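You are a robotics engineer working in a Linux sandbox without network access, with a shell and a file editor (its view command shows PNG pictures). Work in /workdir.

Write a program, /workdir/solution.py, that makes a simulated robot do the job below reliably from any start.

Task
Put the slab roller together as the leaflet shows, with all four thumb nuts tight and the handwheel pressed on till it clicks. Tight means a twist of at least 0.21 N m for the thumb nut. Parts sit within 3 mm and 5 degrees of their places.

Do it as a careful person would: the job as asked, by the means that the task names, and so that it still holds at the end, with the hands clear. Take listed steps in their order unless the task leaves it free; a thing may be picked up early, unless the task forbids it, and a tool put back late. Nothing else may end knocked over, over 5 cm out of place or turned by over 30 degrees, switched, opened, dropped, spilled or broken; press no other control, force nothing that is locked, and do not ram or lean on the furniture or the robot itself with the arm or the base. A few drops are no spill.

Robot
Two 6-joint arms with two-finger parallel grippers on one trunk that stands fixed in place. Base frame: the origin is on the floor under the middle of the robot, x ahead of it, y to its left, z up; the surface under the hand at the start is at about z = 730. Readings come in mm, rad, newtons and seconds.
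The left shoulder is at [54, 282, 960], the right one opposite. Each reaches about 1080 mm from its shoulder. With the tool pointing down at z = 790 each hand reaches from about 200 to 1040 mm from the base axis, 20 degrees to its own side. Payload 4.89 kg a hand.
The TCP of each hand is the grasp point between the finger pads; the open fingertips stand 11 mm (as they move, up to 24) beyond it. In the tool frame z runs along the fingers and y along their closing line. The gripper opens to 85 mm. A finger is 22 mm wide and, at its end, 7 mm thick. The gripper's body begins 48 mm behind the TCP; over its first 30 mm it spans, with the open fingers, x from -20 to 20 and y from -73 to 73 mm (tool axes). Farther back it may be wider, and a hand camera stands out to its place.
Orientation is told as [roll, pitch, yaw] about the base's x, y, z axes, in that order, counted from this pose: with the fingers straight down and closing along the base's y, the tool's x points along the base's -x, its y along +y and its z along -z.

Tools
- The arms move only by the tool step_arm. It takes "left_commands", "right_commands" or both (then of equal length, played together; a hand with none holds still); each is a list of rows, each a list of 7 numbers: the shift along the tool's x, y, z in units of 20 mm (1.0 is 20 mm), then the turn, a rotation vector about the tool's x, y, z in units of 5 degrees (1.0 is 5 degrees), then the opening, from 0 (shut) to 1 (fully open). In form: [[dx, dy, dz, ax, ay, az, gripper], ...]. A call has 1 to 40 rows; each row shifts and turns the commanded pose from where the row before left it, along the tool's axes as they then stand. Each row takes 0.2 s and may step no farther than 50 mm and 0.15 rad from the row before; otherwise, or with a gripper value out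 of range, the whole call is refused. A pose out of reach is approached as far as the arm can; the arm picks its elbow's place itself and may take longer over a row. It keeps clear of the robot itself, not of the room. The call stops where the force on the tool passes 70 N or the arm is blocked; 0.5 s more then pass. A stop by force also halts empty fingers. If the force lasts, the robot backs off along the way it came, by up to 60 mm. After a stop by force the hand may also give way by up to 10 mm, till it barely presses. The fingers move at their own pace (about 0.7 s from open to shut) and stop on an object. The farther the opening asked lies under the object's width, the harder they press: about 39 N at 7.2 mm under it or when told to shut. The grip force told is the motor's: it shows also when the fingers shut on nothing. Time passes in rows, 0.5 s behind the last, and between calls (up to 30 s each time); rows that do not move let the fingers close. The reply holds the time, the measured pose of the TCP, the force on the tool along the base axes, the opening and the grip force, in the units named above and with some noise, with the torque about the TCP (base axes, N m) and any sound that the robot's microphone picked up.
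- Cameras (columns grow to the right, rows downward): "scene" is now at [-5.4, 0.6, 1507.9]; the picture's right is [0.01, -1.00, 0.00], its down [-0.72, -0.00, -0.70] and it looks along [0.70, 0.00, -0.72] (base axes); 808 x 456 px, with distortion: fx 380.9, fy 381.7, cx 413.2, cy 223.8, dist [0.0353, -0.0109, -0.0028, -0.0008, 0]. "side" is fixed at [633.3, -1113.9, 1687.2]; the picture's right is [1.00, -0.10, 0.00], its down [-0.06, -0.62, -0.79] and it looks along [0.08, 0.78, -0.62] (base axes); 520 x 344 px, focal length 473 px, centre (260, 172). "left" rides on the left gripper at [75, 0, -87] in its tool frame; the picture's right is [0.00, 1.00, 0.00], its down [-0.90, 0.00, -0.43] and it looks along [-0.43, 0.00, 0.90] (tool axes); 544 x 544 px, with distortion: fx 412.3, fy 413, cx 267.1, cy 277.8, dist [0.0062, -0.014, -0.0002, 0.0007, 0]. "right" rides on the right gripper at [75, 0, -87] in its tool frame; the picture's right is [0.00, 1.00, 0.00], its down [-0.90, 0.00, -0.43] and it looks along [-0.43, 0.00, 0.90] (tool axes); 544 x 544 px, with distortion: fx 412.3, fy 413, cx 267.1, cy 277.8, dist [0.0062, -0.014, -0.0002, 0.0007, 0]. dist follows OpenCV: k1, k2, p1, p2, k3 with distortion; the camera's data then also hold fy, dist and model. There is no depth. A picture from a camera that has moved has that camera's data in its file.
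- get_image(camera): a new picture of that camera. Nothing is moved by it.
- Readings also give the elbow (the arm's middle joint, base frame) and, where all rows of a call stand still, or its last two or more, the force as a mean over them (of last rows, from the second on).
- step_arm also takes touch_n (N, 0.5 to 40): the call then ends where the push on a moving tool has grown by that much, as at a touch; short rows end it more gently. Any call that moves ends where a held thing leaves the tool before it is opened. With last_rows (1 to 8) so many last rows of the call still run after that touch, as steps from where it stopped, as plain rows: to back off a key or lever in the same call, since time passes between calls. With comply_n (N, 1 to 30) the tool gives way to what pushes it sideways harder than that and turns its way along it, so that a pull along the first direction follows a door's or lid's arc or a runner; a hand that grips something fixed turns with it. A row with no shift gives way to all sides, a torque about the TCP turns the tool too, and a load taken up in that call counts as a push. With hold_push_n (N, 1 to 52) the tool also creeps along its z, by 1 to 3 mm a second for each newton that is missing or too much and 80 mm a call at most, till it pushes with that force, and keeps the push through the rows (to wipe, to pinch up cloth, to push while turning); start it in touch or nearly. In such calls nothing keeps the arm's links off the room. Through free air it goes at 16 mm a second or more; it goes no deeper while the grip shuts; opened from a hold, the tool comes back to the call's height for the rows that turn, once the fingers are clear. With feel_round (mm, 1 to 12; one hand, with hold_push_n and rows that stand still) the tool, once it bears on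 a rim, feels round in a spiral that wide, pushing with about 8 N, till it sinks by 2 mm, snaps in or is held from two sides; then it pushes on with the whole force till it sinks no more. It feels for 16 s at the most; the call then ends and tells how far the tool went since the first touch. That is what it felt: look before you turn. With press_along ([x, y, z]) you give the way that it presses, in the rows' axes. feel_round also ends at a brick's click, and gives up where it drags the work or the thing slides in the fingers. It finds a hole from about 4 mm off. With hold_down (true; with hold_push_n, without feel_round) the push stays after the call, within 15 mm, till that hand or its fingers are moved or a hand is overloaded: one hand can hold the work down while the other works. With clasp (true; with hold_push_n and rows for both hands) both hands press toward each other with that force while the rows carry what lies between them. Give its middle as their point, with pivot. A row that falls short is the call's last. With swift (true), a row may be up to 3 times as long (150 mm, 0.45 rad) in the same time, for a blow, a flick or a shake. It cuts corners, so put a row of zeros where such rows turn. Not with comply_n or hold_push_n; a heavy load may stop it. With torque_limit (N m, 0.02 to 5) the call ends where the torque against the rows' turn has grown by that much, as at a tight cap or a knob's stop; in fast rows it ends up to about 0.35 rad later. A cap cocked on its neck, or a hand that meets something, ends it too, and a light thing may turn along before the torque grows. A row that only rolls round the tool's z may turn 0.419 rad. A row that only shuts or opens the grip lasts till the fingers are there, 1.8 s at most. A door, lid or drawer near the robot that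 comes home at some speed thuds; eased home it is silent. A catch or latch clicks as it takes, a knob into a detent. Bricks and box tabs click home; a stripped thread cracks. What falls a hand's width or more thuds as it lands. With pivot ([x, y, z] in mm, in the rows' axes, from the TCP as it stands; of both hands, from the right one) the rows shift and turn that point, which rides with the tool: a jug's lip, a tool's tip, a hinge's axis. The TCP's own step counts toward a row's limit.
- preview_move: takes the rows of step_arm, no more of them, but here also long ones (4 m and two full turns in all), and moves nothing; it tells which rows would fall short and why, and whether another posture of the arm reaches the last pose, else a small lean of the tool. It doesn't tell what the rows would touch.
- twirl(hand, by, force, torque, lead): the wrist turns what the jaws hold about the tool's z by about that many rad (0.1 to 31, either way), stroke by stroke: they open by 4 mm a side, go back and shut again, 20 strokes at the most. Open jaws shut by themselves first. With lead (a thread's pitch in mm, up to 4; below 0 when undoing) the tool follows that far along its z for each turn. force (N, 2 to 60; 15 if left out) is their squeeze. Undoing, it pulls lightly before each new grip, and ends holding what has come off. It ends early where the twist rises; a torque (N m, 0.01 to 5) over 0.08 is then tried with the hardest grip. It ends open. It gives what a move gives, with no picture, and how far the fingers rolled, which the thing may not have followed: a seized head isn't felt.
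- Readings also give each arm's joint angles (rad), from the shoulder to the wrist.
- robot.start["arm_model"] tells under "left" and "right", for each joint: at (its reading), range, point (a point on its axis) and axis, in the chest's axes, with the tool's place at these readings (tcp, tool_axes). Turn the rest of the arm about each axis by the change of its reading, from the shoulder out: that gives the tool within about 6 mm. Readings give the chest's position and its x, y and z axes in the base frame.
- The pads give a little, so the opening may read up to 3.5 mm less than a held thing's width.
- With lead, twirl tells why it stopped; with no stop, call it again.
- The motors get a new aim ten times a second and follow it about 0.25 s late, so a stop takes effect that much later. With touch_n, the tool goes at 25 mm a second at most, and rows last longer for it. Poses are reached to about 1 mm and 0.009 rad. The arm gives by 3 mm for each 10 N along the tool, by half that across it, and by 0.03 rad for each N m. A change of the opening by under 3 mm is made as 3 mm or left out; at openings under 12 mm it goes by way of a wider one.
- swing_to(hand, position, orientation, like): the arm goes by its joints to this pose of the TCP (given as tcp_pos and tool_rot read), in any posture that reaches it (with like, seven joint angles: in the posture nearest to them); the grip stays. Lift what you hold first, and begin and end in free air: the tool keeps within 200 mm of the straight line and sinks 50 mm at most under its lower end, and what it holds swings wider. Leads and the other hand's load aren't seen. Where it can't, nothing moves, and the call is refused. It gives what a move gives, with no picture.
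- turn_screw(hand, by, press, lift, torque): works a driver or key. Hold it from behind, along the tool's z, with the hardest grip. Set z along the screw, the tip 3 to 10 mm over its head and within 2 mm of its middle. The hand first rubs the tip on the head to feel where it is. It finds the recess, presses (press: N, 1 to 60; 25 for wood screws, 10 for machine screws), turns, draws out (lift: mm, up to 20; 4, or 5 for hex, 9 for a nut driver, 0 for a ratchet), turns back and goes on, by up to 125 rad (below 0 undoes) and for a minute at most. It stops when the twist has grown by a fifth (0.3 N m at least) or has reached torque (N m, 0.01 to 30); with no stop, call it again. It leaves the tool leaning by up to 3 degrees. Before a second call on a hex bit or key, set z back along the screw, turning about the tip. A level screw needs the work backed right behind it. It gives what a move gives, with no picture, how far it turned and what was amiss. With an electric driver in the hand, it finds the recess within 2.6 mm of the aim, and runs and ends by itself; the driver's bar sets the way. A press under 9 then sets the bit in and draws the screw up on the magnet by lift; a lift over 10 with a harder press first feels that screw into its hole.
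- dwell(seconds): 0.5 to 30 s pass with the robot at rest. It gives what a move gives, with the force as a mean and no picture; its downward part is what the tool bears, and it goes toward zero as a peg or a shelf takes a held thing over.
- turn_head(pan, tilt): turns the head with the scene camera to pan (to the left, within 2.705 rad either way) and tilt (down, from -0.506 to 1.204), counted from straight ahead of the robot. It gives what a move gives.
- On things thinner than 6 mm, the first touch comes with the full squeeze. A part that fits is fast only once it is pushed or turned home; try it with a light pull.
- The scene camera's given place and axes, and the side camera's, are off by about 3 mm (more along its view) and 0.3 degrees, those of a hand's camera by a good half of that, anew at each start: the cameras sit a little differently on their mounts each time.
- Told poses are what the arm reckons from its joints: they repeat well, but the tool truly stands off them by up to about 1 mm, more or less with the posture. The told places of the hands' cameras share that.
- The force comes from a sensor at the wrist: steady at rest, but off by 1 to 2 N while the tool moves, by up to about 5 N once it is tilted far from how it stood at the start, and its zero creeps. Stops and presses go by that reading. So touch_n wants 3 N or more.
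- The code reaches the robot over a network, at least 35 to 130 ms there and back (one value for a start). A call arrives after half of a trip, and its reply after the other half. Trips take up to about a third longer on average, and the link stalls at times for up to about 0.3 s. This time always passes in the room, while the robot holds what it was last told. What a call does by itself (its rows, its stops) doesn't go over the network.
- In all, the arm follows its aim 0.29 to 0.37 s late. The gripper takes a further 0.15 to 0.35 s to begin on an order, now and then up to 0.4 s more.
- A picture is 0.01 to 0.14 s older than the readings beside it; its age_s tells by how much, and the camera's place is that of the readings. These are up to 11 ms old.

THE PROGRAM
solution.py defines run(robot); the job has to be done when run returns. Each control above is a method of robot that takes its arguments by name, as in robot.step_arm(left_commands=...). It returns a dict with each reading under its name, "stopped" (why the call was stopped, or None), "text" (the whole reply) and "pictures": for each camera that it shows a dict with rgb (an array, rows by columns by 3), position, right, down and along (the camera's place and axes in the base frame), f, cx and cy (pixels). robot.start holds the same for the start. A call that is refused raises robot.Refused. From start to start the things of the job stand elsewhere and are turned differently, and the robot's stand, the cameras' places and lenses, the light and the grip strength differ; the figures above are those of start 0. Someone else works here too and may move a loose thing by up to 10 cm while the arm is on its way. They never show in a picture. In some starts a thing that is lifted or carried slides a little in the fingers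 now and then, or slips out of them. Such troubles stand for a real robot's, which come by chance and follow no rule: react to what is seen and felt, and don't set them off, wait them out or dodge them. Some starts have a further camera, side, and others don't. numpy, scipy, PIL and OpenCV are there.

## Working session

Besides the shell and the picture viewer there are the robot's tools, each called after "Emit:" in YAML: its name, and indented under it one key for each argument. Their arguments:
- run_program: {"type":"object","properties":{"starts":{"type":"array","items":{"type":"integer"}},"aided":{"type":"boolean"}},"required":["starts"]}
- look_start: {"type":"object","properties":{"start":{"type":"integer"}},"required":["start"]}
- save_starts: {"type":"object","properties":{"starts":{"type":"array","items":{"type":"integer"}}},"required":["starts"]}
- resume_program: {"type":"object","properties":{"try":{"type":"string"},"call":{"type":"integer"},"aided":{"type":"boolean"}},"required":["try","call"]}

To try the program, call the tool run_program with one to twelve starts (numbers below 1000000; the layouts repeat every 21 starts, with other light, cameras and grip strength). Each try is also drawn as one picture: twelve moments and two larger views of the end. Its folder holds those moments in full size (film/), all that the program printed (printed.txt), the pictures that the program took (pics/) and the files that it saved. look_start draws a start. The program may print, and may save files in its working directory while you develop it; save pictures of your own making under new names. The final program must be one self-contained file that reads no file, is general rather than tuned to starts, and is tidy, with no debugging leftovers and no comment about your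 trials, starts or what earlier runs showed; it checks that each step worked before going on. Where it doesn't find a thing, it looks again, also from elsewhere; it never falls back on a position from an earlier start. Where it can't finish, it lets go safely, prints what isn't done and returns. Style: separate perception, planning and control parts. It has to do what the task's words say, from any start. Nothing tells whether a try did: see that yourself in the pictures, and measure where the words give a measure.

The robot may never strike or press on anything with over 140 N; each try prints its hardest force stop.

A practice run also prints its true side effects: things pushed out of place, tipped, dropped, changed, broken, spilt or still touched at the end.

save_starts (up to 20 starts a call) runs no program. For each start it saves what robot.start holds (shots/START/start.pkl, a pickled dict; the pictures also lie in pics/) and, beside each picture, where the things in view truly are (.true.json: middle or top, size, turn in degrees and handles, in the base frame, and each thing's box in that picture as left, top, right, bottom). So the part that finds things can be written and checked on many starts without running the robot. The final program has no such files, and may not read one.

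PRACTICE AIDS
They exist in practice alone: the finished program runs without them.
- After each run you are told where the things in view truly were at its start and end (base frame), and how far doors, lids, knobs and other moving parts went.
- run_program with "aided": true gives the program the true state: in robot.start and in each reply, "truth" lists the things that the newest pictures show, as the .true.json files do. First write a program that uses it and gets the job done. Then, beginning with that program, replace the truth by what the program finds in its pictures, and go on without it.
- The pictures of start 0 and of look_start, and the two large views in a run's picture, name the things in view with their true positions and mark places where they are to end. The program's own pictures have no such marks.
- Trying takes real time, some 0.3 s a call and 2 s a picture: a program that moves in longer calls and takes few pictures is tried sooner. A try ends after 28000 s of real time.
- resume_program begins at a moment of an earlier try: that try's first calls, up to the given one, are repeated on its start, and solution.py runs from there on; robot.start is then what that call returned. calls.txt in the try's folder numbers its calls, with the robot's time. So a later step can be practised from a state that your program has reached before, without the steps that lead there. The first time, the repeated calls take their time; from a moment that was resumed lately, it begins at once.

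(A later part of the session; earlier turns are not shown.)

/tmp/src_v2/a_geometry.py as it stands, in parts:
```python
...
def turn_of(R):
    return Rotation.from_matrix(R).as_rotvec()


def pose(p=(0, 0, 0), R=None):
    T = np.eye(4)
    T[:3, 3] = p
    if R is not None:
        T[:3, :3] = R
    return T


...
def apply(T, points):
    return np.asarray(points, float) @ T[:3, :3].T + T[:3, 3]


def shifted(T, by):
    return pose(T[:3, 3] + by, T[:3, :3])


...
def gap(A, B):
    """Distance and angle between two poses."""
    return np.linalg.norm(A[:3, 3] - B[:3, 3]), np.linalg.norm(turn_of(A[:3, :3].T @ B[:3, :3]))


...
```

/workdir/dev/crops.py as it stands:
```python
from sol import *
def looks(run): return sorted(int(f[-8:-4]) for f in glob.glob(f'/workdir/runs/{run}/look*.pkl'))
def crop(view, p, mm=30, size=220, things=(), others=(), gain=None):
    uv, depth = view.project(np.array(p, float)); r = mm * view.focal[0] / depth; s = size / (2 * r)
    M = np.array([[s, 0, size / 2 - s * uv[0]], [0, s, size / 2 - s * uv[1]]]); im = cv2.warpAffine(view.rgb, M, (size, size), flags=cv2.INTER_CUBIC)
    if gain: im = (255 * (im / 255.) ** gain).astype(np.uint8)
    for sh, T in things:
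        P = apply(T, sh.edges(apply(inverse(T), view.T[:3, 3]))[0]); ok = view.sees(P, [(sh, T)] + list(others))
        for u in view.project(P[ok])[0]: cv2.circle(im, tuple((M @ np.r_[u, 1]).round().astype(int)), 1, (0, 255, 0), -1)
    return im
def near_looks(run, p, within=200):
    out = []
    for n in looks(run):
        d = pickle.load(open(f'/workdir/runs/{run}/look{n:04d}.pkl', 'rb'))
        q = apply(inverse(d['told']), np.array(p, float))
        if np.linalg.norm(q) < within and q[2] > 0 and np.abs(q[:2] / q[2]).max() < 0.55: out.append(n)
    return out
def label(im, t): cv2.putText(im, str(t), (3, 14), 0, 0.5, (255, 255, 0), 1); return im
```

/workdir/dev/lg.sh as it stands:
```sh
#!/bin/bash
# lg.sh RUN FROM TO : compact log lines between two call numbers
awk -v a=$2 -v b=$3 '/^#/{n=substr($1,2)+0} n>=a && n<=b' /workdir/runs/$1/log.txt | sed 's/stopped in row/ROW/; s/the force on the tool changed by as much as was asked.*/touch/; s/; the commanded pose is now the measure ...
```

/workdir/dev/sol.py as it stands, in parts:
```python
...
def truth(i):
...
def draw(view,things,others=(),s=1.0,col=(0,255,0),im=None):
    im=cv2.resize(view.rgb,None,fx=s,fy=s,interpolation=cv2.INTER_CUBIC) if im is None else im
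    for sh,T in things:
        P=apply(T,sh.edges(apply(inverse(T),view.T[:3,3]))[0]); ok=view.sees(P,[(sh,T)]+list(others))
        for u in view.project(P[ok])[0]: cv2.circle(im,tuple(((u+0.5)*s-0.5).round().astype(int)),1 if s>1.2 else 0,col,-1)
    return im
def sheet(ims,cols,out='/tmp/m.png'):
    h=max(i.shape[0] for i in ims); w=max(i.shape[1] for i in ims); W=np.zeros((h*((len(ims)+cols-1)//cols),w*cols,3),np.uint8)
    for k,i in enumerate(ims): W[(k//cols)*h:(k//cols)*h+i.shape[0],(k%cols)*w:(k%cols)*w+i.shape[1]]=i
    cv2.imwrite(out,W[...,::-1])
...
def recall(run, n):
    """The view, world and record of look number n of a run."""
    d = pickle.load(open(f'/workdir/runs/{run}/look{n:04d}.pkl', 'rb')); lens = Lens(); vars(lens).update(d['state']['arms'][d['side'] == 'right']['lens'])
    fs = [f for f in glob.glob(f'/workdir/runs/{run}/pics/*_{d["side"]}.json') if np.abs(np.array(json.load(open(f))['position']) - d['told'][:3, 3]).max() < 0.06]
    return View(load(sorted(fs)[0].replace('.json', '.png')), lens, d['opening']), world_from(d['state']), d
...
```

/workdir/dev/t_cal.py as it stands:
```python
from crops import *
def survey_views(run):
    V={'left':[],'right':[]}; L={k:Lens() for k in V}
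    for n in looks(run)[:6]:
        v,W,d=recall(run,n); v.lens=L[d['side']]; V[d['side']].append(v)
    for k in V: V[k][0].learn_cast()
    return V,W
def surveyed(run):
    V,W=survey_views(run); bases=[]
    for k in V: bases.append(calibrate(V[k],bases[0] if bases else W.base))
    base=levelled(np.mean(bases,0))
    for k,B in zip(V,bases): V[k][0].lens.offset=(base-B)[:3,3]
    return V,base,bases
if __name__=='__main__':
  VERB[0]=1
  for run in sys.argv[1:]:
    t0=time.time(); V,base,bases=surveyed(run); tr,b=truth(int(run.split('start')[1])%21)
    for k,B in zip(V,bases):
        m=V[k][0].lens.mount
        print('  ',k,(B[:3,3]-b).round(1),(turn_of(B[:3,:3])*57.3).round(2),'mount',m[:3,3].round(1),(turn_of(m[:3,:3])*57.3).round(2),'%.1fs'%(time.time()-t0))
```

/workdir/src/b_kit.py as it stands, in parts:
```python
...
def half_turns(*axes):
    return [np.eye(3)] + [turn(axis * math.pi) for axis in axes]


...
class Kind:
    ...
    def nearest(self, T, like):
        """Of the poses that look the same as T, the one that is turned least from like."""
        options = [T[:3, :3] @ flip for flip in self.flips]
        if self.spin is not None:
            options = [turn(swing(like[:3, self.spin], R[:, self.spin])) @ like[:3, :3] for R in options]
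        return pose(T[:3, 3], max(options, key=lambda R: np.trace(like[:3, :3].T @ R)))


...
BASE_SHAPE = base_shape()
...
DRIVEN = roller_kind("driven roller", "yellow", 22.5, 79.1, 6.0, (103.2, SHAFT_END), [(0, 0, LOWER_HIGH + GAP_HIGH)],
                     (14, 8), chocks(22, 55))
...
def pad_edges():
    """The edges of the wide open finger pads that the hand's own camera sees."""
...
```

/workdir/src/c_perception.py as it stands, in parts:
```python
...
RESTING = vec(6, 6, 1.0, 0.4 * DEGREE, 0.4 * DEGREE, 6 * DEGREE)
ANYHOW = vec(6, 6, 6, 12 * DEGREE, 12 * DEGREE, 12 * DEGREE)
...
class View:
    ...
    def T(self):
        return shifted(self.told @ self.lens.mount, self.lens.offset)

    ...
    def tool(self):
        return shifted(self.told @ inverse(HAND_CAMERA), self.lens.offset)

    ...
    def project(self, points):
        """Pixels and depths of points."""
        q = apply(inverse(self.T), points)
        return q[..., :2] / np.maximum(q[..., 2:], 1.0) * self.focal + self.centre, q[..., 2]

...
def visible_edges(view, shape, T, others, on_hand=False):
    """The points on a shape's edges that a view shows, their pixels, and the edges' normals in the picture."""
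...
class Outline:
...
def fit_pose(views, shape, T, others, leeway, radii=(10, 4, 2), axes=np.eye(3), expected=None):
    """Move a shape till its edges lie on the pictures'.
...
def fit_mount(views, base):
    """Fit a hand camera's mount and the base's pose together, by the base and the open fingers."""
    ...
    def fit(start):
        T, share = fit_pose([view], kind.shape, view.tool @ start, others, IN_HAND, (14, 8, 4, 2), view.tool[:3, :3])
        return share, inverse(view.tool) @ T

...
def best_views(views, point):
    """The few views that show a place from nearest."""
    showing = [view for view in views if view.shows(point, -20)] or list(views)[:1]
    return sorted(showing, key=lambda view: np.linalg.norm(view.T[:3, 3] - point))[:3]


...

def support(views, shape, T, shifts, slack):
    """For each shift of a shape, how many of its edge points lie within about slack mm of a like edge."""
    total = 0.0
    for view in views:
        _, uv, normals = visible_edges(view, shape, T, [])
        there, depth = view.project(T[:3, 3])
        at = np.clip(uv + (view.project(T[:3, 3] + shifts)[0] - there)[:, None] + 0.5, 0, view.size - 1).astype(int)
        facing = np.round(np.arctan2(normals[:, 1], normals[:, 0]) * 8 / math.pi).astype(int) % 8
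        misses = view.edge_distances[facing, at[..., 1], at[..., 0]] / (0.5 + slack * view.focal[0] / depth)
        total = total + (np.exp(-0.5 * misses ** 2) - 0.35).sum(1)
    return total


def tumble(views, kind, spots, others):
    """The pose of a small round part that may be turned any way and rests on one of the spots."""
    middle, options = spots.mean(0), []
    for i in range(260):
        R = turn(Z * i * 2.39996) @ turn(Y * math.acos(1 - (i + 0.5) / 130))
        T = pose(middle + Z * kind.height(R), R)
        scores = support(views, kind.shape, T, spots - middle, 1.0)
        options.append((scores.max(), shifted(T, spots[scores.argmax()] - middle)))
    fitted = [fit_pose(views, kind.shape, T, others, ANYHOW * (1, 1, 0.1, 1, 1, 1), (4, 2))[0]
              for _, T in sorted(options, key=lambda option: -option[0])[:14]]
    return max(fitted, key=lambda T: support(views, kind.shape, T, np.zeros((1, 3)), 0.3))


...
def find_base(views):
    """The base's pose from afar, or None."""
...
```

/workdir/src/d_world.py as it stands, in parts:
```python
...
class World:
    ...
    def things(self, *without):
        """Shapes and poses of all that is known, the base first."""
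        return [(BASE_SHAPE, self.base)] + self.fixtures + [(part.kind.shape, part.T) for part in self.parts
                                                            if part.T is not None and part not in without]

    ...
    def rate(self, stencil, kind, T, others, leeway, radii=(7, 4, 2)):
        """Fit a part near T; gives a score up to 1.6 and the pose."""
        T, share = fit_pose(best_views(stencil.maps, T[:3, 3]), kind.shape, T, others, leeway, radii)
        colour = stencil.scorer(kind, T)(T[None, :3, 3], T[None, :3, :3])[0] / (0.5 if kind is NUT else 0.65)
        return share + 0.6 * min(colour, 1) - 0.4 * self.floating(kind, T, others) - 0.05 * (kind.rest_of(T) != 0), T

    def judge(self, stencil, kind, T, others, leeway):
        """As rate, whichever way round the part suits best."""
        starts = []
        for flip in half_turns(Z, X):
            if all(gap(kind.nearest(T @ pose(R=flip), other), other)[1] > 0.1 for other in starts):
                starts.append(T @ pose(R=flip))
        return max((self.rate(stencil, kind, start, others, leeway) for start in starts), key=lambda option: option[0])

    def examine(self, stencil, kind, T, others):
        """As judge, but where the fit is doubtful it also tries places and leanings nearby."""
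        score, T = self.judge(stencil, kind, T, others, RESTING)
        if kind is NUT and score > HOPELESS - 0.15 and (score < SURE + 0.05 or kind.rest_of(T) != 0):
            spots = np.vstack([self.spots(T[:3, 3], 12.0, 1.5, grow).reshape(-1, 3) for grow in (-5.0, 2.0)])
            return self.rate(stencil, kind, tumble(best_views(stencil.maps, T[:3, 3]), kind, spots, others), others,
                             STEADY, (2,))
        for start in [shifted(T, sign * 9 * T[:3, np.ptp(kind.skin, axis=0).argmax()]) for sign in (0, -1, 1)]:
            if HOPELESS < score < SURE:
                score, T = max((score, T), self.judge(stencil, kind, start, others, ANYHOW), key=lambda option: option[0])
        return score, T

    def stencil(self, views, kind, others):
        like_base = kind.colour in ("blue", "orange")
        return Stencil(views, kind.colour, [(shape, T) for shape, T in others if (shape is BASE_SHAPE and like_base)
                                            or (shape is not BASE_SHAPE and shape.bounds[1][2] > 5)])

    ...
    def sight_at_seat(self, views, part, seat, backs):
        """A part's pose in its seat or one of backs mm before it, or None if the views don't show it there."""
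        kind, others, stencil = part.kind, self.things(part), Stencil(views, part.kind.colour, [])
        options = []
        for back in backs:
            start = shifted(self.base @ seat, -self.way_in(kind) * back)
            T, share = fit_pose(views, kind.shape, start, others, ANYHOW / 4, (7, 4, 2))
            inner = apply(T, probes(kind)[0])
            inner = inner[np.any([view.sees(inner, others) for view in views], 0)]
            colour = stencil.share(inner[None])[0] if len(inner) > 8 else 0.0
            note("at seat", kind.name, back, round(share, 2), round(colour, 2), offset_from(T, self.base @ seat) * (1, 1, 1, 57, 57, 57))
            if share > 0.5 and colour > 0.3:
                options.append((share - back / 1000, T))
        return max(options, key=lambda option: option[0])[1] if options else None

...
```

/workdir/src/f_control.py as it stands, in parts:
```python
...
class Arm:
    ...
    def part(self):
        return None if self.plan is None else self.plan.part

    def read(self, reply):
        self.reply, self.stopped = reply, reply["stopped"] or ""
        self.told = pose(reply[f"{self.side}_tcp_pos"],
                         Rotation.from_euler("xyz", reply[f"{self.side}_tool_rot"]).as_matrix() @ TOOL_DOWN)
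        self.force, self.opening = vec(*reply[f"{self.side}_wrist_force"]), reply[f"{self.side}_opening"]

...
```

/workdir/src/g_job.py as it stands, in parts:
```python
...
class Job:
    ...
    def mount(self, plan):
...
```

View /workdir/runs/013_start21/film.png

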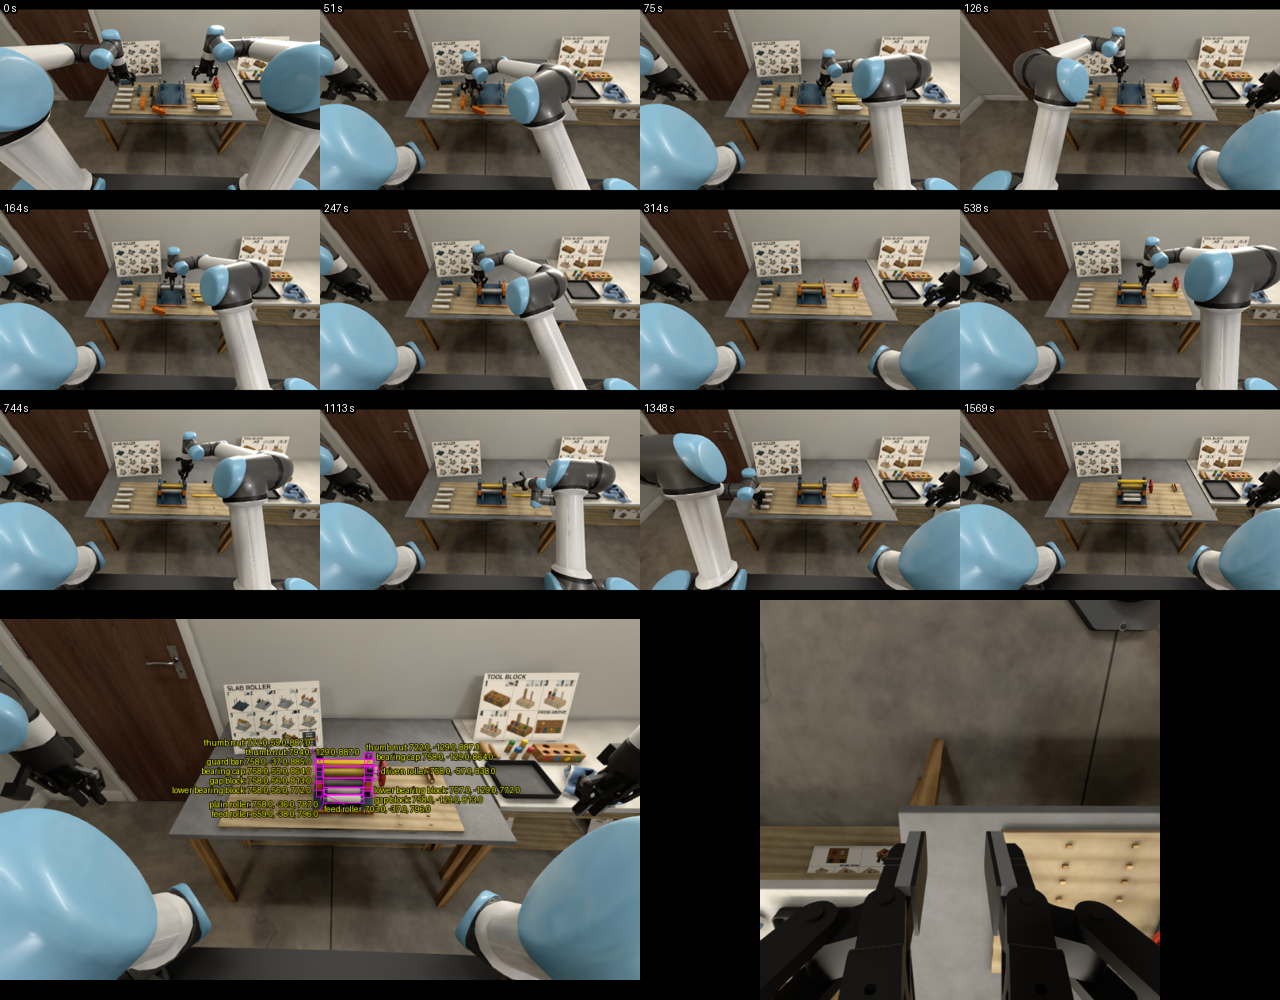

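```bash
cd /workdir; grep -n "driven" runs/013_start36/log.txt | sed 's/  */ /g' | cut -c1-160 | head -20; echo; dev/lg.sh 013_start21 440 480 190 | grep -v "look\|STATE"
```

```text
23: find driven roller 0.87 1.41 [ -73.81 -260.04 7.85]
172:PLAN driven roller seat right c0.7 g0.0 w45.0 take 0.1 l0 o14 put 0.1 l0 s0 from [ 585. -347. 764.] real 391 cpu 22
176: close look driven roller 1.52 [ 0.41 -0.18 0.09 178.65 0. -6.78]
185: in hand driven roller 0.96 [ 0.25 -0. -0.88 -0. -0.83 0.2 ]
195: at seat driven roller 0.0 0.88 0.89 [ 0.24 -0.54 -0.27 -0.45 -0.24 0.15]

 base 0.78 [0.09 0.2 0.24 -0. -0. -0.01]
 at seat guard bar 0.0 1.0 0.91 [-0.05 -0.65 -0.55 0.48 -0. -0.22]
PLAN handwheel seat right c1.0 g0.0 w12.0 take 0.1 l0 o14 put 0.1 l0 s0 from [844. -403. 797.] real 2131 cpu 119
#441 1515.3 r [843.5 -401.6 905.8] e[0.1 0.5 -2.7] r[0.6 0.3 0.3] F[0.2 -0.7 -0.3] o32.3/32 
#442 1516.7 r [843.6 -401.9 905.7] e[0.2 0.1 -2. ] r[0.3 0.2 0.2] F[0.1 -0.3 -0.2] o26.4/26 
#444 1518.3 r [843.7 -402.5 874.6] e[0.1 0.2 -1.6] r[-0.1 -0. 0.2] F[0.4 -0.5 0.2] o26.4/26 
#445 1519.3 r [843.6 -402.3 875.7] e[0. 0.4 -0.5] r[-0.1 -0. 0.2] F[0.2 -0.5 0.5] o26.4/26 
#446 1521.4 r [843.8 -403.1 841.2] e[0.2 -0. -0.3] r[-0.1 -0. 0.2] F[-0.3 -0.2 0.2] o26.4/26 {'touch_n': 6} 
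#447 1523.0 r [843.8 -403. 841.1] e[0.1 0.1 -0.3] r[-0. 0.1 -0.4] F[0.1 -0.1 -0.1] o11.6/0 
#448 1524.6 r [843.7 -403.2 866. ] e[0. -0.1 -0.3] r[-0. 0. -0.3] F[0.1 -0.1 -0.6] o11.6/0 
#449 1526.9 r [758.3 -210.2 916.2] e[0.1 0.5 -0. ] r[0.1 0.1 -0.1] F[0.1 -0.6 -1.1] o11.6/0 
#450 1529.0 r [758.4 -210.3 882.8] e[0.2 0.4 0.6] r[0.2 0.1 -0.1] F[0.3 -0.2 -0.6] o11.6/0 {'touch_n': 9} 
 in hand handwheel 0.97 [0.11 0.15 -0.02 -0.29 0.01 0.07]
 base 0.95 [-0.06 -0.32 0.15 -0. 0. -0.1 ]
#452 1530.2 r [758.2 -202.2 882.4] e[0.1 -0.3 0.2] r[-0.1 -0. -0.1] F[0.2 -0.8 -0.8] o11.6/0 
#453 1532.1 r [758.4 -183.5 882.1] e[0.3 -2.9 -0.2] r[-0.3 0. -0.1] F[0.1 -1.8 0.2] o11.6/0 {'touch_n': 6, 'comply_n': 3} ROW 5 (right hand): touch
 left 1.6 aside [0.35 -1.64 -0.13]
#454 1533.3 r [758.4 -183.5 882. ] e[0. 0. -0.1] r[-0.1 0. 0. ] F[0.2 -0.2 -0.2] o20.8/20 
#455 1535.0 r [758.2 -182.5 950.1] e[-0.3 0.1 0. ] r[0. -0. -0.] F[-0.1 -0.1 -0.4] o20.8/20 
 base 0.76 [0.25 0.23 0.33 -0. 0. 0.01]
 at seat handwheel 0.5 0.84 0.91 [0.16 -1.14 0.29 1.11 -0.06 0.4 ]
#457 1538.5 r [758.3 -243.4 913.1] e[0.5 0.6 -0. ] r[-0.2 0. -0.1] F[-1.3 -1.5 0.8] o20.8/20 
#458 1539.9 r [758.1 -243.5 913. ] e[0.1 0.3 -0.1] r[-0. 0.1 -0. ] F[-1.1 -1.6 0.9] o0.0/0 
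#459 1541.1 r [757.5 -223.6 854.7] e[-0.4 0.4 0.5] r[-0.1 0.1 -0. ] F[-1.1 -1.2 1.2] o0.0/0 
#460 1542.7 r [758. -210.8 854.3] e[0.2 -6.9 -0.1] r[-0.2 0.1 -0. ] F[-0.4 -3.1 1.3] o0.0/0 {'touch_n': 5} ROW 4 (right hand): touch
#461 1543.7 r [757.9 -210.7 854.3] e[0.1 -1.4 -0.1] r[-0.2 0.1 -0. ] F[-0.5 -4.7 1.1] o0.0/0 
#462 1544.6 r [757.9 -210.4 854.4] e[0.1 -2.2 0.1] r[-0.3 0. -0.1] F[-0.8 -9.8 1. ] o0.0/0 
#463 1545.7 r [758. -210.3 854.5] e[0.2 -3.6 0.2] r[-0.5 0.1 -0.1] F[-0.7 -12.2 1.1] o0.0/0 
#464 1546.7 r [757.7 -210.1 854.7] e[-0.1 -4.9 0.4] r[-0.6 0.1 -0.1] F[-1. -14.8 0.9] o0.0/0 
#465 1547.7 r [757.8 -209.9 854.8] e[-0. -6.2 0.5] r[-0.8 0.1 -0.2] F[-1.7 -19.5 1.2] o0.0/0 
#466 1548.6 r [757.9 -209.7 855. ] e[0.1 -7.5 0.7] r[-0.9 0.1 -0.2] F[-1.9 -22.1 1.4] o0.0/0 
#467 1549.6 r [757.6 -208.7 855.1] e[-0.2 -7.3 0.8] r[-0.9 0.1 -0.2] F[-2.9 -22.6 0.5] o0.0/0 heard: snap
#468 1550.8 r [757.5 -229.2 854.4] e[-0.3 0.8 0.2] r[-0.1 0. -0.1] F[-1.1 -1.6 1.4] o0.0/0 
#469 1554.6 r [757.3 -182. 950.2] e[-0.6 -0.2 -0.1] r[0.1 -0.1 0.2] F[-0.1 -0.2 0.7] o0.0/0 
#470 1556.0 r [757.3 -181.8 950.5] e[-0.4 0. 0.3] r[0.2 -0.1 0.1] F[-0.4 -0.3 -0.1] o26.1/26 
 base 0.74 [0.13 -0.1 0.08 -0. -0. -0.14]
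#472 1557.4 r [757.1 -182.6 917.4] e[-0.6 -0.7 0.2] r[0.2 -0.1 -0.2] F[-0.1 -0.1 0.3] o26.1/26 
#473 1558.3 r [758.4 -182.5 917.4] e[0.7 -0.6 0.2] r[0.2 -0.1 -0.2] F[0.1 -0.2 0.2] o26.1/26 
#474 1560.7 r [756.6 -181.4 881.8] e[-0.6 0. -0.3] r[0.1 -0. -0.1] F[0.1 -0.4 0. ] o26.1/26 {'touch_n': 6} 
#475 1562.1 r [756.6 -181.9 881.8] e[-0.4 -0.5 -0.2] r[0. -0. -0.1] F[-0.1 -2.7 0.3] o11.6/0 
#476 1563.5 r [756.6 -180.9 881.7] e[-0.3 0.7 -0.2] r[0. -0.1 0.1] F[0. 0. 0.1] o25.7/26 
#477 1565.2 r [757. -181.1 950.2] e[0.3 0.4 0.3] r[0. -0.1 -0.1] F[-0.2 -0.4 -0.2] o25.7/26 
 base 0.7 [0.07 -0.17 0.45 -0. 0. -0.07]
 at seat handwheel 0.0 0.84 0.91 [0.37 -0.36 0.6 -0.22 -0. 0.22]
#479 1568.7 r [381.9 -541. 1080.7] e[1.9 -1. 0.7] r[0. -0.2 0.2] F[0.1 -0.1 0.2] o25.7/26 
calls 479 real 2223 cpu 120
```

```bash
cd /workdir/dev; cat > t_drv.py <<'E'
from t_cal import *
import re
ims=[]
for run in sys.argv[1:]:
    L=open(f'/workdir/runs/{run}/log.txt').read().splitlines(); ns=[]
    for i,l in enumerate(L):
        if 'close look driven' in l or 'in hand driven' in l or 'at seat driven' in l: ns.append((l.split()[0],[int(x.split()[0][1:]) for x in L[:i] if x.startswith('#')][-1]))
    for what,n in ns[:3]:
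        v,W,d=recall(run,n); part=[p for p in W.parts if p.kind is DRIVEN][0]; others=W.things(part); T=part.T if what!='in' else v.tool@d['held']
        if what=='at': T=W.base@DRIVEN.seats[0]
        st=W.stencil([v],DRIVEN,others); r=[fit_pose([v],DRIVEN.shape,T@pose(R=f),others,RESTING,(7,4,2)) for f in half_turns(Z)]
        print(run,what,n,['%.2f'%x[1] for x in r],[support([v],DRIVEN.shape,x[0],np.zeros((1,3)),0.3).round() for x in r]); ims.append(cv2.resize(draw(v,[(DRIVEN.shape,r[0][0])],others),None,fx=0.7,fy=0.7))
    V,base,bases=surveyed(run); views=V['left']+V['right']; v,W,d=recall(run,ns[0][1]); part=[p for p in W.parts if p.kind is DRIVEN][0]; others=W.things(part); bv=best_views(views,part.T[:3,3])
    r=[fit_pose(bv,DRIVEN.shape,part.T@pose(R=f),others,RESTING,(7,4,2)) for f in half_turns(Z)]; print('   survey',part.T[:3,1].round(1),['%.2f'%x[1] for x in r],[support(bv,DRIVEN.shape,x[0],np.zeros((1,3)),0.3).round() for x in r])
sheet(ims[:3],3)
E
python t_drv.py 013_start36 013_start21 013_start32 013_start35 013_start31 013_start33
```

```text
013_start36 close 109 ['0.92', '0.92'] [array([63.]), array([54.])]
013_start36 in 117 ['0.98', '0.98'] [array([43.]), array([43.])]
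013_start36 at 123 ['0.88', '0.96'] [array([76.]), array([82.])]
   survey [-0.  1.  0.] ['0.81', '0.71'] [array([141.]), array([82.])]
013_start21 close 129 ['0.92', '0.88'] [array([81.]), array([67.])]
013_start21 in 137 ['0.91', '0.92'] [array([34.]), array([34.])]
013_start21 at 143 ['0.94', '0.91'] [array([87.]), array([76.])]
   survey [ 0.  1. -0.] ['0.84', '0.78'] [array([157.]), array([99.])]
013_start32 close 211 ['0.89', '0.77'] [array([73.]), array([58.])]
013_start32 in 219 ['0.96', '0.96'] [array([43.]), array([43.])]
013_start32 at 225 ['0.98', '0.85'] [array([89.]), array([72.])]
   survey [-0.  1.  0.] ['0.80', '0.75'] [array([147.]), array([91.])]
013_start35 close 114 ['0.87', '0.84'] [array([75.]), array([73.])]
013_start35 in 122 ['0.96', '0.96'] [array([45.]), array([45.])]
013_start35 at 131 ['0.99', '0.91'] [array([90.]), array([81.])]
   survey [ 0.  1. -0.] ['0.64', '0.52'] [array([80.]), array([14.])]
013_start31 close 124 ['0.90', '0.86'] [array([73.]), array([60.])]
013_start31 in 132 ['0.98', '0.96'] [array([39.]), array([40.])]
013_start31 at 137 ['0.93', '0.92'] [array([81.]), array([75.])]
   survey [ 0.  1. -0.] ['0.83', '0.77'] [array([197.]), array([138.])]
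013_start33 close 121 ['0.88', '0.84'] [array([81.]), array([70.])]
013_start33 in 129 ['0.99', '0.99'] [array([45.]), array([45.])]
013_start33 at 134 ['0.95', '0.87'] [array([92.]), array([80.])]
   survey [-0.  1.  0.] ['0.80', '0.70'] [array([134.]), array([83.])]
```

View /tmp/m.png

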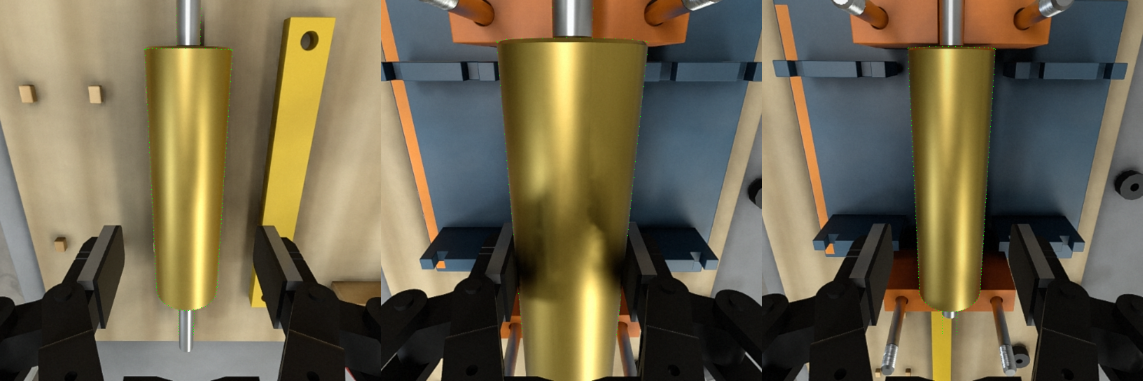

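```bash
cd /workdir; python - <<'E'
def sub(p,a,b,n=1):
    s=open(p).read(); assert s.count(a)>=1,(p,a); open(p,'w').write(s.replace(a,b))
C='src/c_perception.py'
sub(C,'''def support(views, shape, T, shifts, slack):
    """For each shift of a shape, how many of its edge points lie within about slack mm of a like edge."""''','''def support(views, shape, T, others, slack=0.3, shifts=np.zeros((1, 3))):
    """For each shift of a shape, how many of its edge points lie within about slack mm of a like edge."""''')
sub(C,"_, uv, normals = visible_edges(view, shape, T, [])","_, uv, normals = visible_edges(view, shape, T, others)")
sub(C,"support(views, kind.shape, T, spots - middle, 1.0)","support(views, kind.shape, T, [], 1.0, spots - middle)")
sub(C,"key=lambda T: support(views, kind.shape, T, np.zeros((1, 3)), 0.3))","key=lambda T: support(views, kind.shape, T, others))")
sub(C,'''def tumble(''','''def either_way_round(views, kind, T, others, fit):
    """The score and pose that fit(start) gives for T or, if that explains more edges, for T turned round or over."""
    starts = [T]
    for flip in half_turns(Z, X)[1:]:
        if all(gap(kind.nearest(T @ pose(R=flip), other), other)[1] > 0.1 for other in starts):
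            starts.append(T @ pose(R=flip))
    options = [fit(start) for start in starts]
    return options[0] if len(options) == 1 else max(options, key=lambda option: (
        option[0] + 0.004 * support(views, kind.shape, option[1], others)[0] + 0.03 * (option is options[0])))


def tumble(''')
W='src/d_world.py'; s=open(W).read()
a=s.index("        starts = []\n        for flip in half_turns(Z, X):"); b=s.index("    def examine(")
s=s[:a]+'''        return either_way_round(best_views(stencil.maps, T[:3, 3]), kind, T, others,
                                lambda start: self.rate(stencil, kind, start, others, leeway))

'''+s[b:]
s=s.replace('''            T, share = fit_pose(views, kind.shape, start, others, ANYHOW / 4, (7, 4, 2))
''','''            share, T = either_way_round(views, kind, start, others, lambda start: fit_pose(
                views, kind.shape, start, others, ANYHOW / 4, (7, 4, 2))[::-1])
''')
open(W,'w').write(s)
E
grep -n "nut" runs/013_start31/log.txt | grep -v "at seat\| 0\.[0-8][0-9]* \[" | sed 's/  */ /g; s/ real.*//' | cut -c1-150 | head -30; grep -n "nut" runs/013_start33/log.txt | grep -v "at seat\|review\| 0\.[0-8][0-9]* \[" | sed 's/  */ /g; s/ real.*//' | cut -c1-150 | head -70
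```

```text
34: find thumb nut 0.75 1.45 [ 186.17 -311.55 -17.47]
35: find thumb nut 0.7 1.58 [ 151.82 -146.81 -6.04]
36: find thumb nut 0.73 1.54 [ 58.92 -293.97 -6.05]
37: find thumb nut 0.61 1.27 [165.18 92.73 -14.47]
296:PLAN thumb nut seat right c1.2 g0.0 w27.5 take 0.1 l0 o14 put 0.1 l0 s0 from [ 717. -381. 750.]
301: close look thumb nut 1.54 [ 0.17 -0.14 0.35 -0.01 -0.01 0. ]
310: in hand thumb nut 0.94 [ 0.12 0.01 0.3 0.03 -0.06 0. ]
340:PLAN thumb nut seat right c0.9 g0.0 w27.5 take 0.1 l0 o14 put 0.0 l0 s0 from [ 810. -233. 750.]
343: close look thumb nut 1.5 [-0.28 0.28 0.54 0.01 0.04 0. ]
384:PLAN thumb nut REST right c17.6 g1.8 w27.5 take 3.6 l45 o14 put 11.3 l45 s2.5 from [ 844. -398. 738.]
387: close look thumb nut 1.45 [ 1.02 1.13 0.51 -0.76 -0.06 0. ]
390: close look thumb nut 1.43 [ 0.26 -0.09 -1.01 -0.68 -0.33 0. ]
402:PLAN thumb nut REST right c5.7 g0.5 w27.5 take 1.0 l30 o14 put 3.7 l40 s2.5 from [ 560. -493. 756.]
406: close look thumb nut 1.46 [-0.72 2.81 0.01 0. -0.36 1.64]
409: close look thumb nut 1.37 [ 0.05 2.8 -0.78 0. -0.25 1.73]
420:PLAN thumb nut seat right c0.6 g0.0 w27.5 take 0.1 l0 o14 put 0.1 l0 s0 from [ 488. -493. 750.]
424: close look thumb nut 1.57 [ 0.33 -0.42 0.22 0.01 0.02 -0. ]
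461: TROUBLE no hand can take the thumb nut
468: review thumb nut 1.39 1.1
469: TROUBLE no hand can take the thumb nut
475: review thumb nut 1.35 0.4
476: TROUBLE no hand can take the thumb nut
482: review thumb nut 1.36 0.3
483: TROUBLE no hand can take the thumb nut
489: review thumb nut 1.41 0.6
490: TROUBLE no hand can take the thumb nut
496: review thumb nut 1.41 0.5
497: TROUBLE no hand can take the thumb nut
503: review thumb nut 1.4 0.5
504: TROUBLE no hand can take the thumb nut
32: find thumb nut 0.73 1.58 [ 197.51 -262.45 -18.31]
33: find thumb nut 0.63 1.35 [ 183.02 -181.95 -14.79]
34: find thumb nut 0.57 1.55 [196.36 68.02 -17.02]
35: find thumb nut 0.33 0.94 [-105.73 458.89 -12.04]
36: find thumb nut 0.58 1.56 [ 115.68 -305.43 -6.54]
269:PLAN thumb nut seat right c1.5 g0.0 w27.5 take 0.3 l0 o14 put 0.1 l0 s0 from [ 923. -293. 753.]
274: close look thumb nut 1.59 [ 0.16 -0.66 0.53 -0.02 0. 0. ]
283: in hand thumb nut 0.98 [ 0.26 -0.05 -0.35 -0.1 0. 0. ]
313:PLAN thumb nut REST right c2.3 g0.0 w27.5 take 0.5 l15 o14 put 0.8 l15 s2.5 from [ 990. -169. 745.]
316: close look thumb nut 1.56 [ 0.23 -1.71 -0.3 0.01 0.07 0. ]
327:PLAN thumb nut seat right c1.0 g0.0 w27.5 take 0.1 l0 o14 put 0.0 l0 s0 from [ 889. -184. 754.]
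331: close look thumb nut 1.6 [ 2.41 0.04 0.32 0.02 0.02 -0. ]
367:PLAN thumb nut REST right c2.3 g0.5 w27.5 take 0.3 l15 o14 put 0.5 l15 s0 from [1005. -250. 742.]
370: close look thumb nut 1.57 [ 0.2 -0.16 0.74 0. 0.02 -0. ]
382:PLAN thumb nut seat right c1.5 g0.0 w27.5 take 0.1 l0 o14 put 0.6 l0 s0 from [ 905. -243. 754.]
386: close look thumb nut 1.6 [-0.06 -0.45 0.4 0.04 0. -0. ]
423:PLAN thumb nut REST left c5.3 g1.3 w27.5 take 1.2 l30 o14 put 1.5 l30 s0 from [1004. 81. 743.]
428: close look thumb nut 1.3 [-6.64 6.1 -0.42 0.31 -0.62 -0. ]
435: TROUBLE the fingers missed the thumb nut
443:PLAN thumb nut REST left c5.4 g1.0 w27.5 take 2.0 l31 o14 put 1.4 l30 s0 from [1002. 75. 739.]
447: close look thumb nut 1.5 [-3.83 3.47 -0.03 0.15 -0.02 0. ]
448: TROUBLE the thumb nut cannot be taken that way
449:PLAN thumb nut REST left c6.1 g1.3 w27.5 take 2.2 l31 o14 put 1.6 l30 s0 from [998. 79. 739.]
452: close look thumb nut 1.32 [ 5.34 1.13 5.65 12.13 -4.36 0.15]
455: close look thumb nut 1.19 [-2.25 -3.98 4.19 1.38 0.69 0.01]
462: TROUBLE the fingers missed the thumb nut
470:PLAN thumb nut REST left c5.4 g1.0 w27.5 take 2.0 l31 o14 put 1.5 l30 s0 from [1001. 68. 739.]
474: close look thumb nut 1.44 [-3.84 3.4 -0.23 0.05 0.08 0. ]
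475: TROUBLE the thumb nut cannot be taken that way
476:PLAN thumb nut REST left c6.3 g1.3 w27.5 take 2.4 l31 o14 put 1.6 l30 s0 from [997. 71. 739.]
479: close look thumb nut 1.35 [ 4.94 -0.93 4.81 -0.1 3.22 -0.02]
486: TROUBLE the fingers missed the thumb nut
494:PLAN thumb nut REST left c5.4 g1.0 w27.5 take 2.0 l30 o14 put 1.5 l30 s0 from [999. 59. 739.]
498: close look thumb nut 1.5 [-3.9 2.55 0.12 0.01 -0.04 -0. ]
506: TROUBLE the fingers missed the thumb nut
514:PLAN thumb nut REST left c6.1 g1.0 w27.5 take 2.5 l31 o14 put 1.6 l30 s0 from [1003. 53. 739.]
518: close look thumb nut 1.5 [ 1.63 2.28 0.37 0.02 0.07 -0. ]
525: TROUBLE the fingers missed the thumb nut
533: TROUBLE no hand can take the thumb nut
540: TROUBLE no hand can take the thumb nut
547: TROUBLE no hand can take the thumb nut
554: TROUBLE no hand can take the thumb nut
561:PLAN thumb nut REST left c7.5 g1.0 w27.5 take 3.9 l31 o14 put 1.5 l30 s0 from [1009. 45. 738.]
565: close look thumb nut 1.11 [-7.05 8.37 4.78 0.71 -0.06 0.01]
568: close look thumb nut 1.03 [-7.04 -0.12 5.47 2.28 0.82 0.01]
575: TROUBLE the fingers missed the thumb nut
583: TROUBLE no hand can take the thumb nut
590: TROUBLE no hand can take the thumb nut
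```

```bash
cd /workdir; for s in 21 31 32 33 35 36; do grep "calibrated\|survey" runs/013_start$s/log.txt | tr '\n' ' '; echo; done; cd dev; python t_cal.py 013_start33 013_start31 013_start32| grep -v calibr; cd ..; grep -v "review\|find" runs/013_start33/log.txt | sed -n '/^#3[0-9][0-9] /p' | sed -n 1,1p; awk 'NR>=423 && NR<=442' runs/013_start33/log.txt | sed 's/  */ /g' | cut -c1-170
```

```text
    calibrated 0.91 1     calibrated 0.84 1     survey [758.31 -36.7  755.53] [] 
    calibrated 0.93 1     calibrated 0.86 1     survey [658.15 -86.61 755.85] [] 
    calibrated 0.91 1     calibrated 0.86 1     survey [758.97  13.43 755.47] [] 
    calibrated 0.84 1     calibrated 0.88 1     survey [807.36  12.76 759.96] [] 
    calibrated 0.87 1     calibrated 0.83 26     survey [609.9   12.76 755.87] [] 
    calibrated 0.9 1     calibrated 0.89 1     survey [658.42 -86.82 755.88] [] 
   left [-1.1 -1.1  6.9] [-0.31 -0.74 -0.12] mount [-1.4 -0.2 -2.8] [-0.59  0.3   0.34] 2.5s
   right [-0.2  1.2  1. ] [-0.04 -0.16  0.11] mount [-0.3  1.3 -3.7] [-0.    0.04  0.01] 2.5s
   left [ 0.2  1.2 -0.6] [-0.05 -0.09 -0.03] mount [0.6 0.  0.3] [0.01 0.08 0.12] 2.4s
   right [0.1 0.2 0.2] [-0.03 -0.13 -0.01] mount [ 1.9  0.8 -0.6] [0.01 0.2  0.04] 2.4s
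   left [ 1.4  0.3 -0.9] [ 0.01 -0.16  0.01] mount [-1.   0.9 -0. ] [-0.1  0.1  0.1] 2.5s
   right [ 0.6  1.2 -0.1] [-0.01 -0.16 -0.07] mount [-0.  -0.7  1.2] [-0.13  0.03 -0.07] 2.5s
#300 983.5 l [922.1 216.6 954.7] e[-0.2  0.3 -0.6] r[-0.3  0.1  0.1] F[-0.3  0.4  0.8] o85.1/85  
PLAN thumb nut REST left c5.3 g1.3 w27.5 take 1.2 l30 o14 put 1.5 l30 s0 from [1004. 81. 743.] real 1364 cpu 46
#287 960.7 r [ 381.2 -539.7 1081.1] e[1.2 0.3 1.1] r[-0.3 -0.1 0.3] F[ 0.2 -0.2 -0.5] o39.2/40 
#288 965.5 l [972.6 107.7 824.2] e[-2. -2. -2.7] r[-0. 0.4 -0.2] F[-0.1 0.6 1.4] o29.6/30 
#289 966.7 l [972.4 108.1 824.5] e[-1.6 -1. -1.6] r[ 0. 0.2 -0.1] F[-0.6 0.7 1.3] o41.4/42 
#290 look left bias [-0.25 0.79 -2.93]
 close look thumb nut 1.3 [-6.64 6.1 -0.42 0.31 -0.62 -0. ]
#291 969.4 l [983.7 107.6 797.5] e[-0.5 -0.3 -0.4] r[ 0.2 -0. -0.1] F[-0.7 0.2 1.7] o41.4/42 
#292 970.3 l [983.7 107.6 797.1] e[-0.5 -0.3 -0.8] r[ 0.2 -0. 0.1] F[0. 0.5 1.3] o41.4/42 
#293 972.3 l [992.8 92.3 767.6] e[-0.8 -0.9 -0.5] r[0.2 0.1 0. ] F[-0.6 0.5 1.2] o41.4/42 {'touch_n': 6} 
#294 974.0 l [992.9 92.5 767.8] e[-0.4 -0.4 -0.1] r[-0.2 -0.1 -0. ] F[-0.4 0.5 0.8] o0.0/0 
#295 975.5 l [992.8 92.4 767.8] e[-0.4 -0.4 -0.1] r[-0.1 -0. -0. ] F[-0.5 0.7 0.9] o41.1/42 
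#296 976.7 l [983.2 109.2 801.5] e[ 0.5 -0.6 -1. ] r[-0.1 -0. -0. ] F[-0.5 0.6 0.3] o41.1/42 
 TROUBLE the fingers missed the thumb nut
#297 979.3 l [848.1 87.5 954.6] e[ 0.5 0.6 -0.8] r[ 0.1 -0.1 0.2] F[-0.1 -0.9 -0.7] o41.1/42 
#298 981.0 l [848.1 87.1 955.1] e[ 0.4 0. -0. ] r[ 0.1 -0.1 -0. ] F[-0.1 -1.1 0.1] o85.1/85 
#299 look left bias [-0.46 0.72 -2.88]
#300 983.5 l [922.1 216.6 954.7] e[-0.2 0.3 -0.6] r[-0.3 0.1 0.1] F[-0.3 0.4 0.8] o85.1/85 
#301 look left bias [ 0.06 0.72 -2.85]
 base 0.56 [-1.72 -0.04 -2.52 0. 0. -0.3 ]
 review thumb nut 1.47 13.1
```

```bash
cd /workdir/dev; cat > t_cal2.py <<'E'
from t_cal import *
for run in sys.argv[1:]:
    V,W=survey_views(run); tr,b=truth(int(run.split('start')[1])%21); rough=W.base
    for k in V:
        views=V[k]; lens=views[0].lens; seen=find_base(views); sols=[]; t0=time.time()
        starts=([] if seen is None else [seen])+[shifted(rough,s) for s in itertools.product((0,-7,7),(0,-7,7),(0,))]
        for i,st in enumerate(starts):
            B,sh=fit_mount(views,st); sup=support(views,BASE_SHAPE,B,[])[0]
            for s in sols:
                if gap(s[0],B)[0]<1: s[4].append(i); break
            else: sols.append([B,sh,sup,lens.mount.copy(),[i]])
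        print(run[4:],k,'seen',None if seen is None else (seen[:3,3]-b).round(),'rough',(rough[:3,3]-b).round(),'%.0fs'%(time.time()-t0))
        for B,sh,sup,m,ids in sorted(sols,key=lambda s:-s[2])[:3]: print('     ',(B[:3,3]-b).round(1),(turn_of(B[:3,:3])*57.3).round(2),'sh %.2f sup %.0f'%(sh,sup),len(ids),ids[0])
E
(python t_cal2.py 013_start33 013_start35 013_start21 012_start12 012_start11 > /tmp/r1.txt &  python t_cal2.py 012_start14 013_start32 013_start36 013_start31 012_start0 > /tmp/r2.txt; wait); cat /tmp/r1.txt /tmp/r2.txt | sed 's/  */ /g; s/\[ /[/g'
```

```text
start33 left seen [-2. 2. 3.] rough [3. 6. -1.] 5s
 [-1.1 -1.1 6.9] [-0.31 -0.74 -0.12] sh 0.84 sup 688 5 0
 [0.9 2.2 5.7] [0.07 -0.45 1.11] sh 0.80 sup 593 3 1
 [2.3 3.8 4.4] [0.32 -0.96 0.58] sh 0.68 sup 334 1 7
start33 right seen None rough [3. 6. -1.] 4s
 [-0.3 1.2 1. ] [-0.04 -0.15 0.11] sh 0.88 sup 718 9 0
start35 left seen [1. -1. 1.] rough [-6. 1. -3.] 4s
 [2.3 0.5 0.7] [-0.1 -0.33 0.22] sh 0.87 sup 696 6 0
 [-2.1 -1.1 1.4] [-0.36 0.21 -0.4 ] sh 0.72 sup 460 1 2
 [-9.4 3.7 -0.8] [-1. 0.21 -0.35] sh 0.42 sup -23 1 6
start35 right seen [2. -3. -1.] rough [-6. 1. -3.] 5s
 [1.5 -0.4 -0.9] [-0.1 -0.25 -0.16] sh 0.82 sup 645 7 0
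 [-5.5 -2.8 3.6] [-0.27 -0.4 0.94] sh 0.56 sup 213 1 5
 [-6.9 -0.8 -1.8] [-0.25 -0.16 -0.34] sh 0.48 sup -30 2 4
start21 left seen [1. 2. -1.] rough [8. 4. -1.] 5s
 [0.2 1.2 -0.8] [-0.04 -0.09 -0.01] sh 0.91 sup 760 7 0
 [1.1 2.5 3.3] [0.22 -0.07 -0.07] sh 0.68 sup 501 1 8
 [4.6 6.8 8.6] [-0.4 0.72 1.21] sh 0.35 sup -86 1 9
start21 right seen [1. 0. -3.] rough [8. 4. -1.] 5s
 [0.4 0. -0.1] [-0.01 -0.07 -0.11] sh 0.84 sup 605 7 0
 [3. -1.6 7.6] [-0.7 0.58 -0.7 ] sh 0.55 sup 153 1 9
 [1.3 -0.2 0.5] [0.03 1.69 1.06] sh 0.43 sup 59 1 7
start12 left seen [-1. 1. -1.] rough [6. 12. -1.] 5s
 [0.5 0.3 -0.1] [-0.05 -0.18 -0.04] sh 0.90 sup 749 4 0
 [2.5 3.4 -0.8] [0.79 -0.2 1.1 ] sh 0.73 sup 494 1 1
 [0.6 9.9 2.9] [-0.55 -0.08 -0.46] sh 0.44 sup -26 1 6
start12 right seen None rough [6. 12. -1.] 4s
 [0.6 0.2 0.6] [-0.16 -0.14 0.02] sh 0.84 sup 634 3 1
 [0.7 3.7 2.2] [0.3 -0.32 0.87] sh 0.69 sup 371 1 0
 [-0. 7. 5.2] [0.06 -0.26 1.76] sh 0.55 sup 202 1 3
start11 left seen [1. 0. 1.] rough [9. -1. 3.] 5s
 [1.2 -0.7 -0.5] [-0.12 -0.2 0.04] sh 0.92 sup 809 7 0
 [10.1 -0.8 -1.6] [0.02 -0.44 0.03] sh 0.52 sup 3 1 7
 [11.5 1.1 2.7] [-0.66 -0.92 0.22] sh 0.50 sup -27 1 9
start11 right seen [2. 1. -0.] rough [9. -1. 3.] 5s
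 [1.2 0.8 -0.1] [-0.01 -0.15 -0.1 ] sh 0.85 sup 654 8 0
 [2.9 -1.5 -0.7] [-0.14 -0.26 1.4 ] sh 0.58 sup 198 1 7
 [7.5 -4.8 12.2] [-0.04 0.13 0.38] sh 0.46 sup -50 1 8
start14 left seen None rough [7. 7. -0.] 4s
 [-0.6 -0.5 -0.7] [-0.07 -0.08 0.05] sh 0.90 sup 793 3 1
 [-2.8 2.6 -1.2] [0.58 0.28 0.01] sh 0.69 sup 392 1 0
 [-0.4 4.6 0.3] [0.28 0.29 -0.81] sh 0.55 sup 199 2 2
start14 right seen [4. -0. -2.] rough [7. 7. -0.] 5s
 [0.6 0.7 -0.1] [-0.01 -0.09 0.01] sh 0.87 sup 721 8 0
 [2.1 3.4 0.7] [0.41 -0.27 -0.26] sh 0.55 sup 195 1 6
 [6.8 1.4 9.6] [-1.06 0.87 0.5 ] sh 0.35 sup -111 1 9
start32 left seen [2. 2. -2.] rough [3. 2. 1.] 4s
 [1.4 0.3 -0.9] [0.01 -0.16 0.01] sh 0.91 sup 844 9 0
 [3.2 3.8 -1.4] [0.84 -0.11 1.23] sh 0.77 sup 565 1 9
start32 right seen [2. 2. -1.] rough [3. 2. 1.] 5s
 [0.6 1.2 -0.1] [-0.01 -0.16 -0.07] sh 0.86 sup 735 10 0
start36 left seen [2. 4. -2.] rough [-1. 1. -7.] 5s
 [0.1 1.1 -0.6] [-0.05 -0.07 0.02] sh 0.90 sup 745 9 0
 [1. 3.1 -1.2] [0.52 -0.03 0.74] sh 0.73 sup 499 1 9
start36 right seen [1. -1. -1.] rough [-1. 1. -7.] 4s
 [0.7 -0.1 0.3] [-0.02 -0.21 0.01] sh 0.89 sup 747 9 0
 [-4.6 1.6 2.8] [0.33 0.65 0.47] sh 0.67 sup 391 1 6
start31 left seen [-1. 2. 1.] rough [0. 5. -3.] 5s
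 [0.2 1.2 -0.6] [-0.05 -0.09 -0.03] sh 0.93 sup 850 9 0
 [1.7 4.3 -0.7] [0.73 -0.06 0.99] sh 0.77 sup 619 1 9
start31 right seen [4. -1. 1.] rough [0. 5. -3.] 5s
 [0.1 0.2 0.2] [-0.03 -0.13 -0.01] sh 0.86 sup 675 9 0
 [-2.7 4.4 3. ] [0.66 0.44 -0.3 ] sh 0.62 sup 264 1 6
start0 left seen [1. -0. -3.] rough [5. 0. 1.] 5s
 [-0.4 -0.4 -0.4] [-0.05 -0.11 -0.02] sh 0.93 sup 822 9 0
 [2.4 4.1 -3. ] [0.86 -0.68 -0.29] sh 0.66 sup 367 1 9
start0 right seen [2. 0. 2.] rough [5. 0. 1.] 5s
 [0.8 0.6 -0. ] [-0.03 -0.08 -0.14] sh 0.88 sup 697 9 0
 [3.6 -1.6 -1.2] [-0.39 -0.61 0.07] sh 0.66 sup 312 1 8
```

```bash
cd /workdir/dev; cat > t_cal3.py <<'E'
from t_cal import *
run,k=sys.argv[1:3]
V,W=survey_views(run); tr,b=truth(int(run.split('start')[1])%21); views=V[k]; lens=views[0].lens
ims=[]
def both(B):
    for v in views:
        im=draw(v,[(BASE_SHAPE,B)],s=1.5)
        for u in v.project(apply(v.tool,pad_edges().points))[0]: cv2.circle(im,tuple(((u+0.5)*1.5-0.5).round().astype(int)),0,(255,0,255),-1)
        c=(v.project(B[:3,3])[0]*1.5).astype(int); x=np.clip(c[0]-220,0,816-440); y=np.clip(c[1]-220,0,816-440); ims.append(im[y:y+440,x:x+440])
B,sh=fit_mount(views,pose(b)); print((B[:3,3]-b).round(1),(turn_of(B[:3,:3])*57.3).round(2),sh,lens.mount[:3,3],turn_of(lens.mount[:3,:3])*57.3); both(B)
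lens.mount=np.eye(4); both(pose(b))
sheet(ims,3)
E
python t_cal3.py 013_start33 left
```

```text
[-1.1 -1.1  6.9] [-0.31 -0.74 -0.12] 0.8387949260042283 [-1.41 -0.16 -2.82] [-0.59  0.3   0.34]
```

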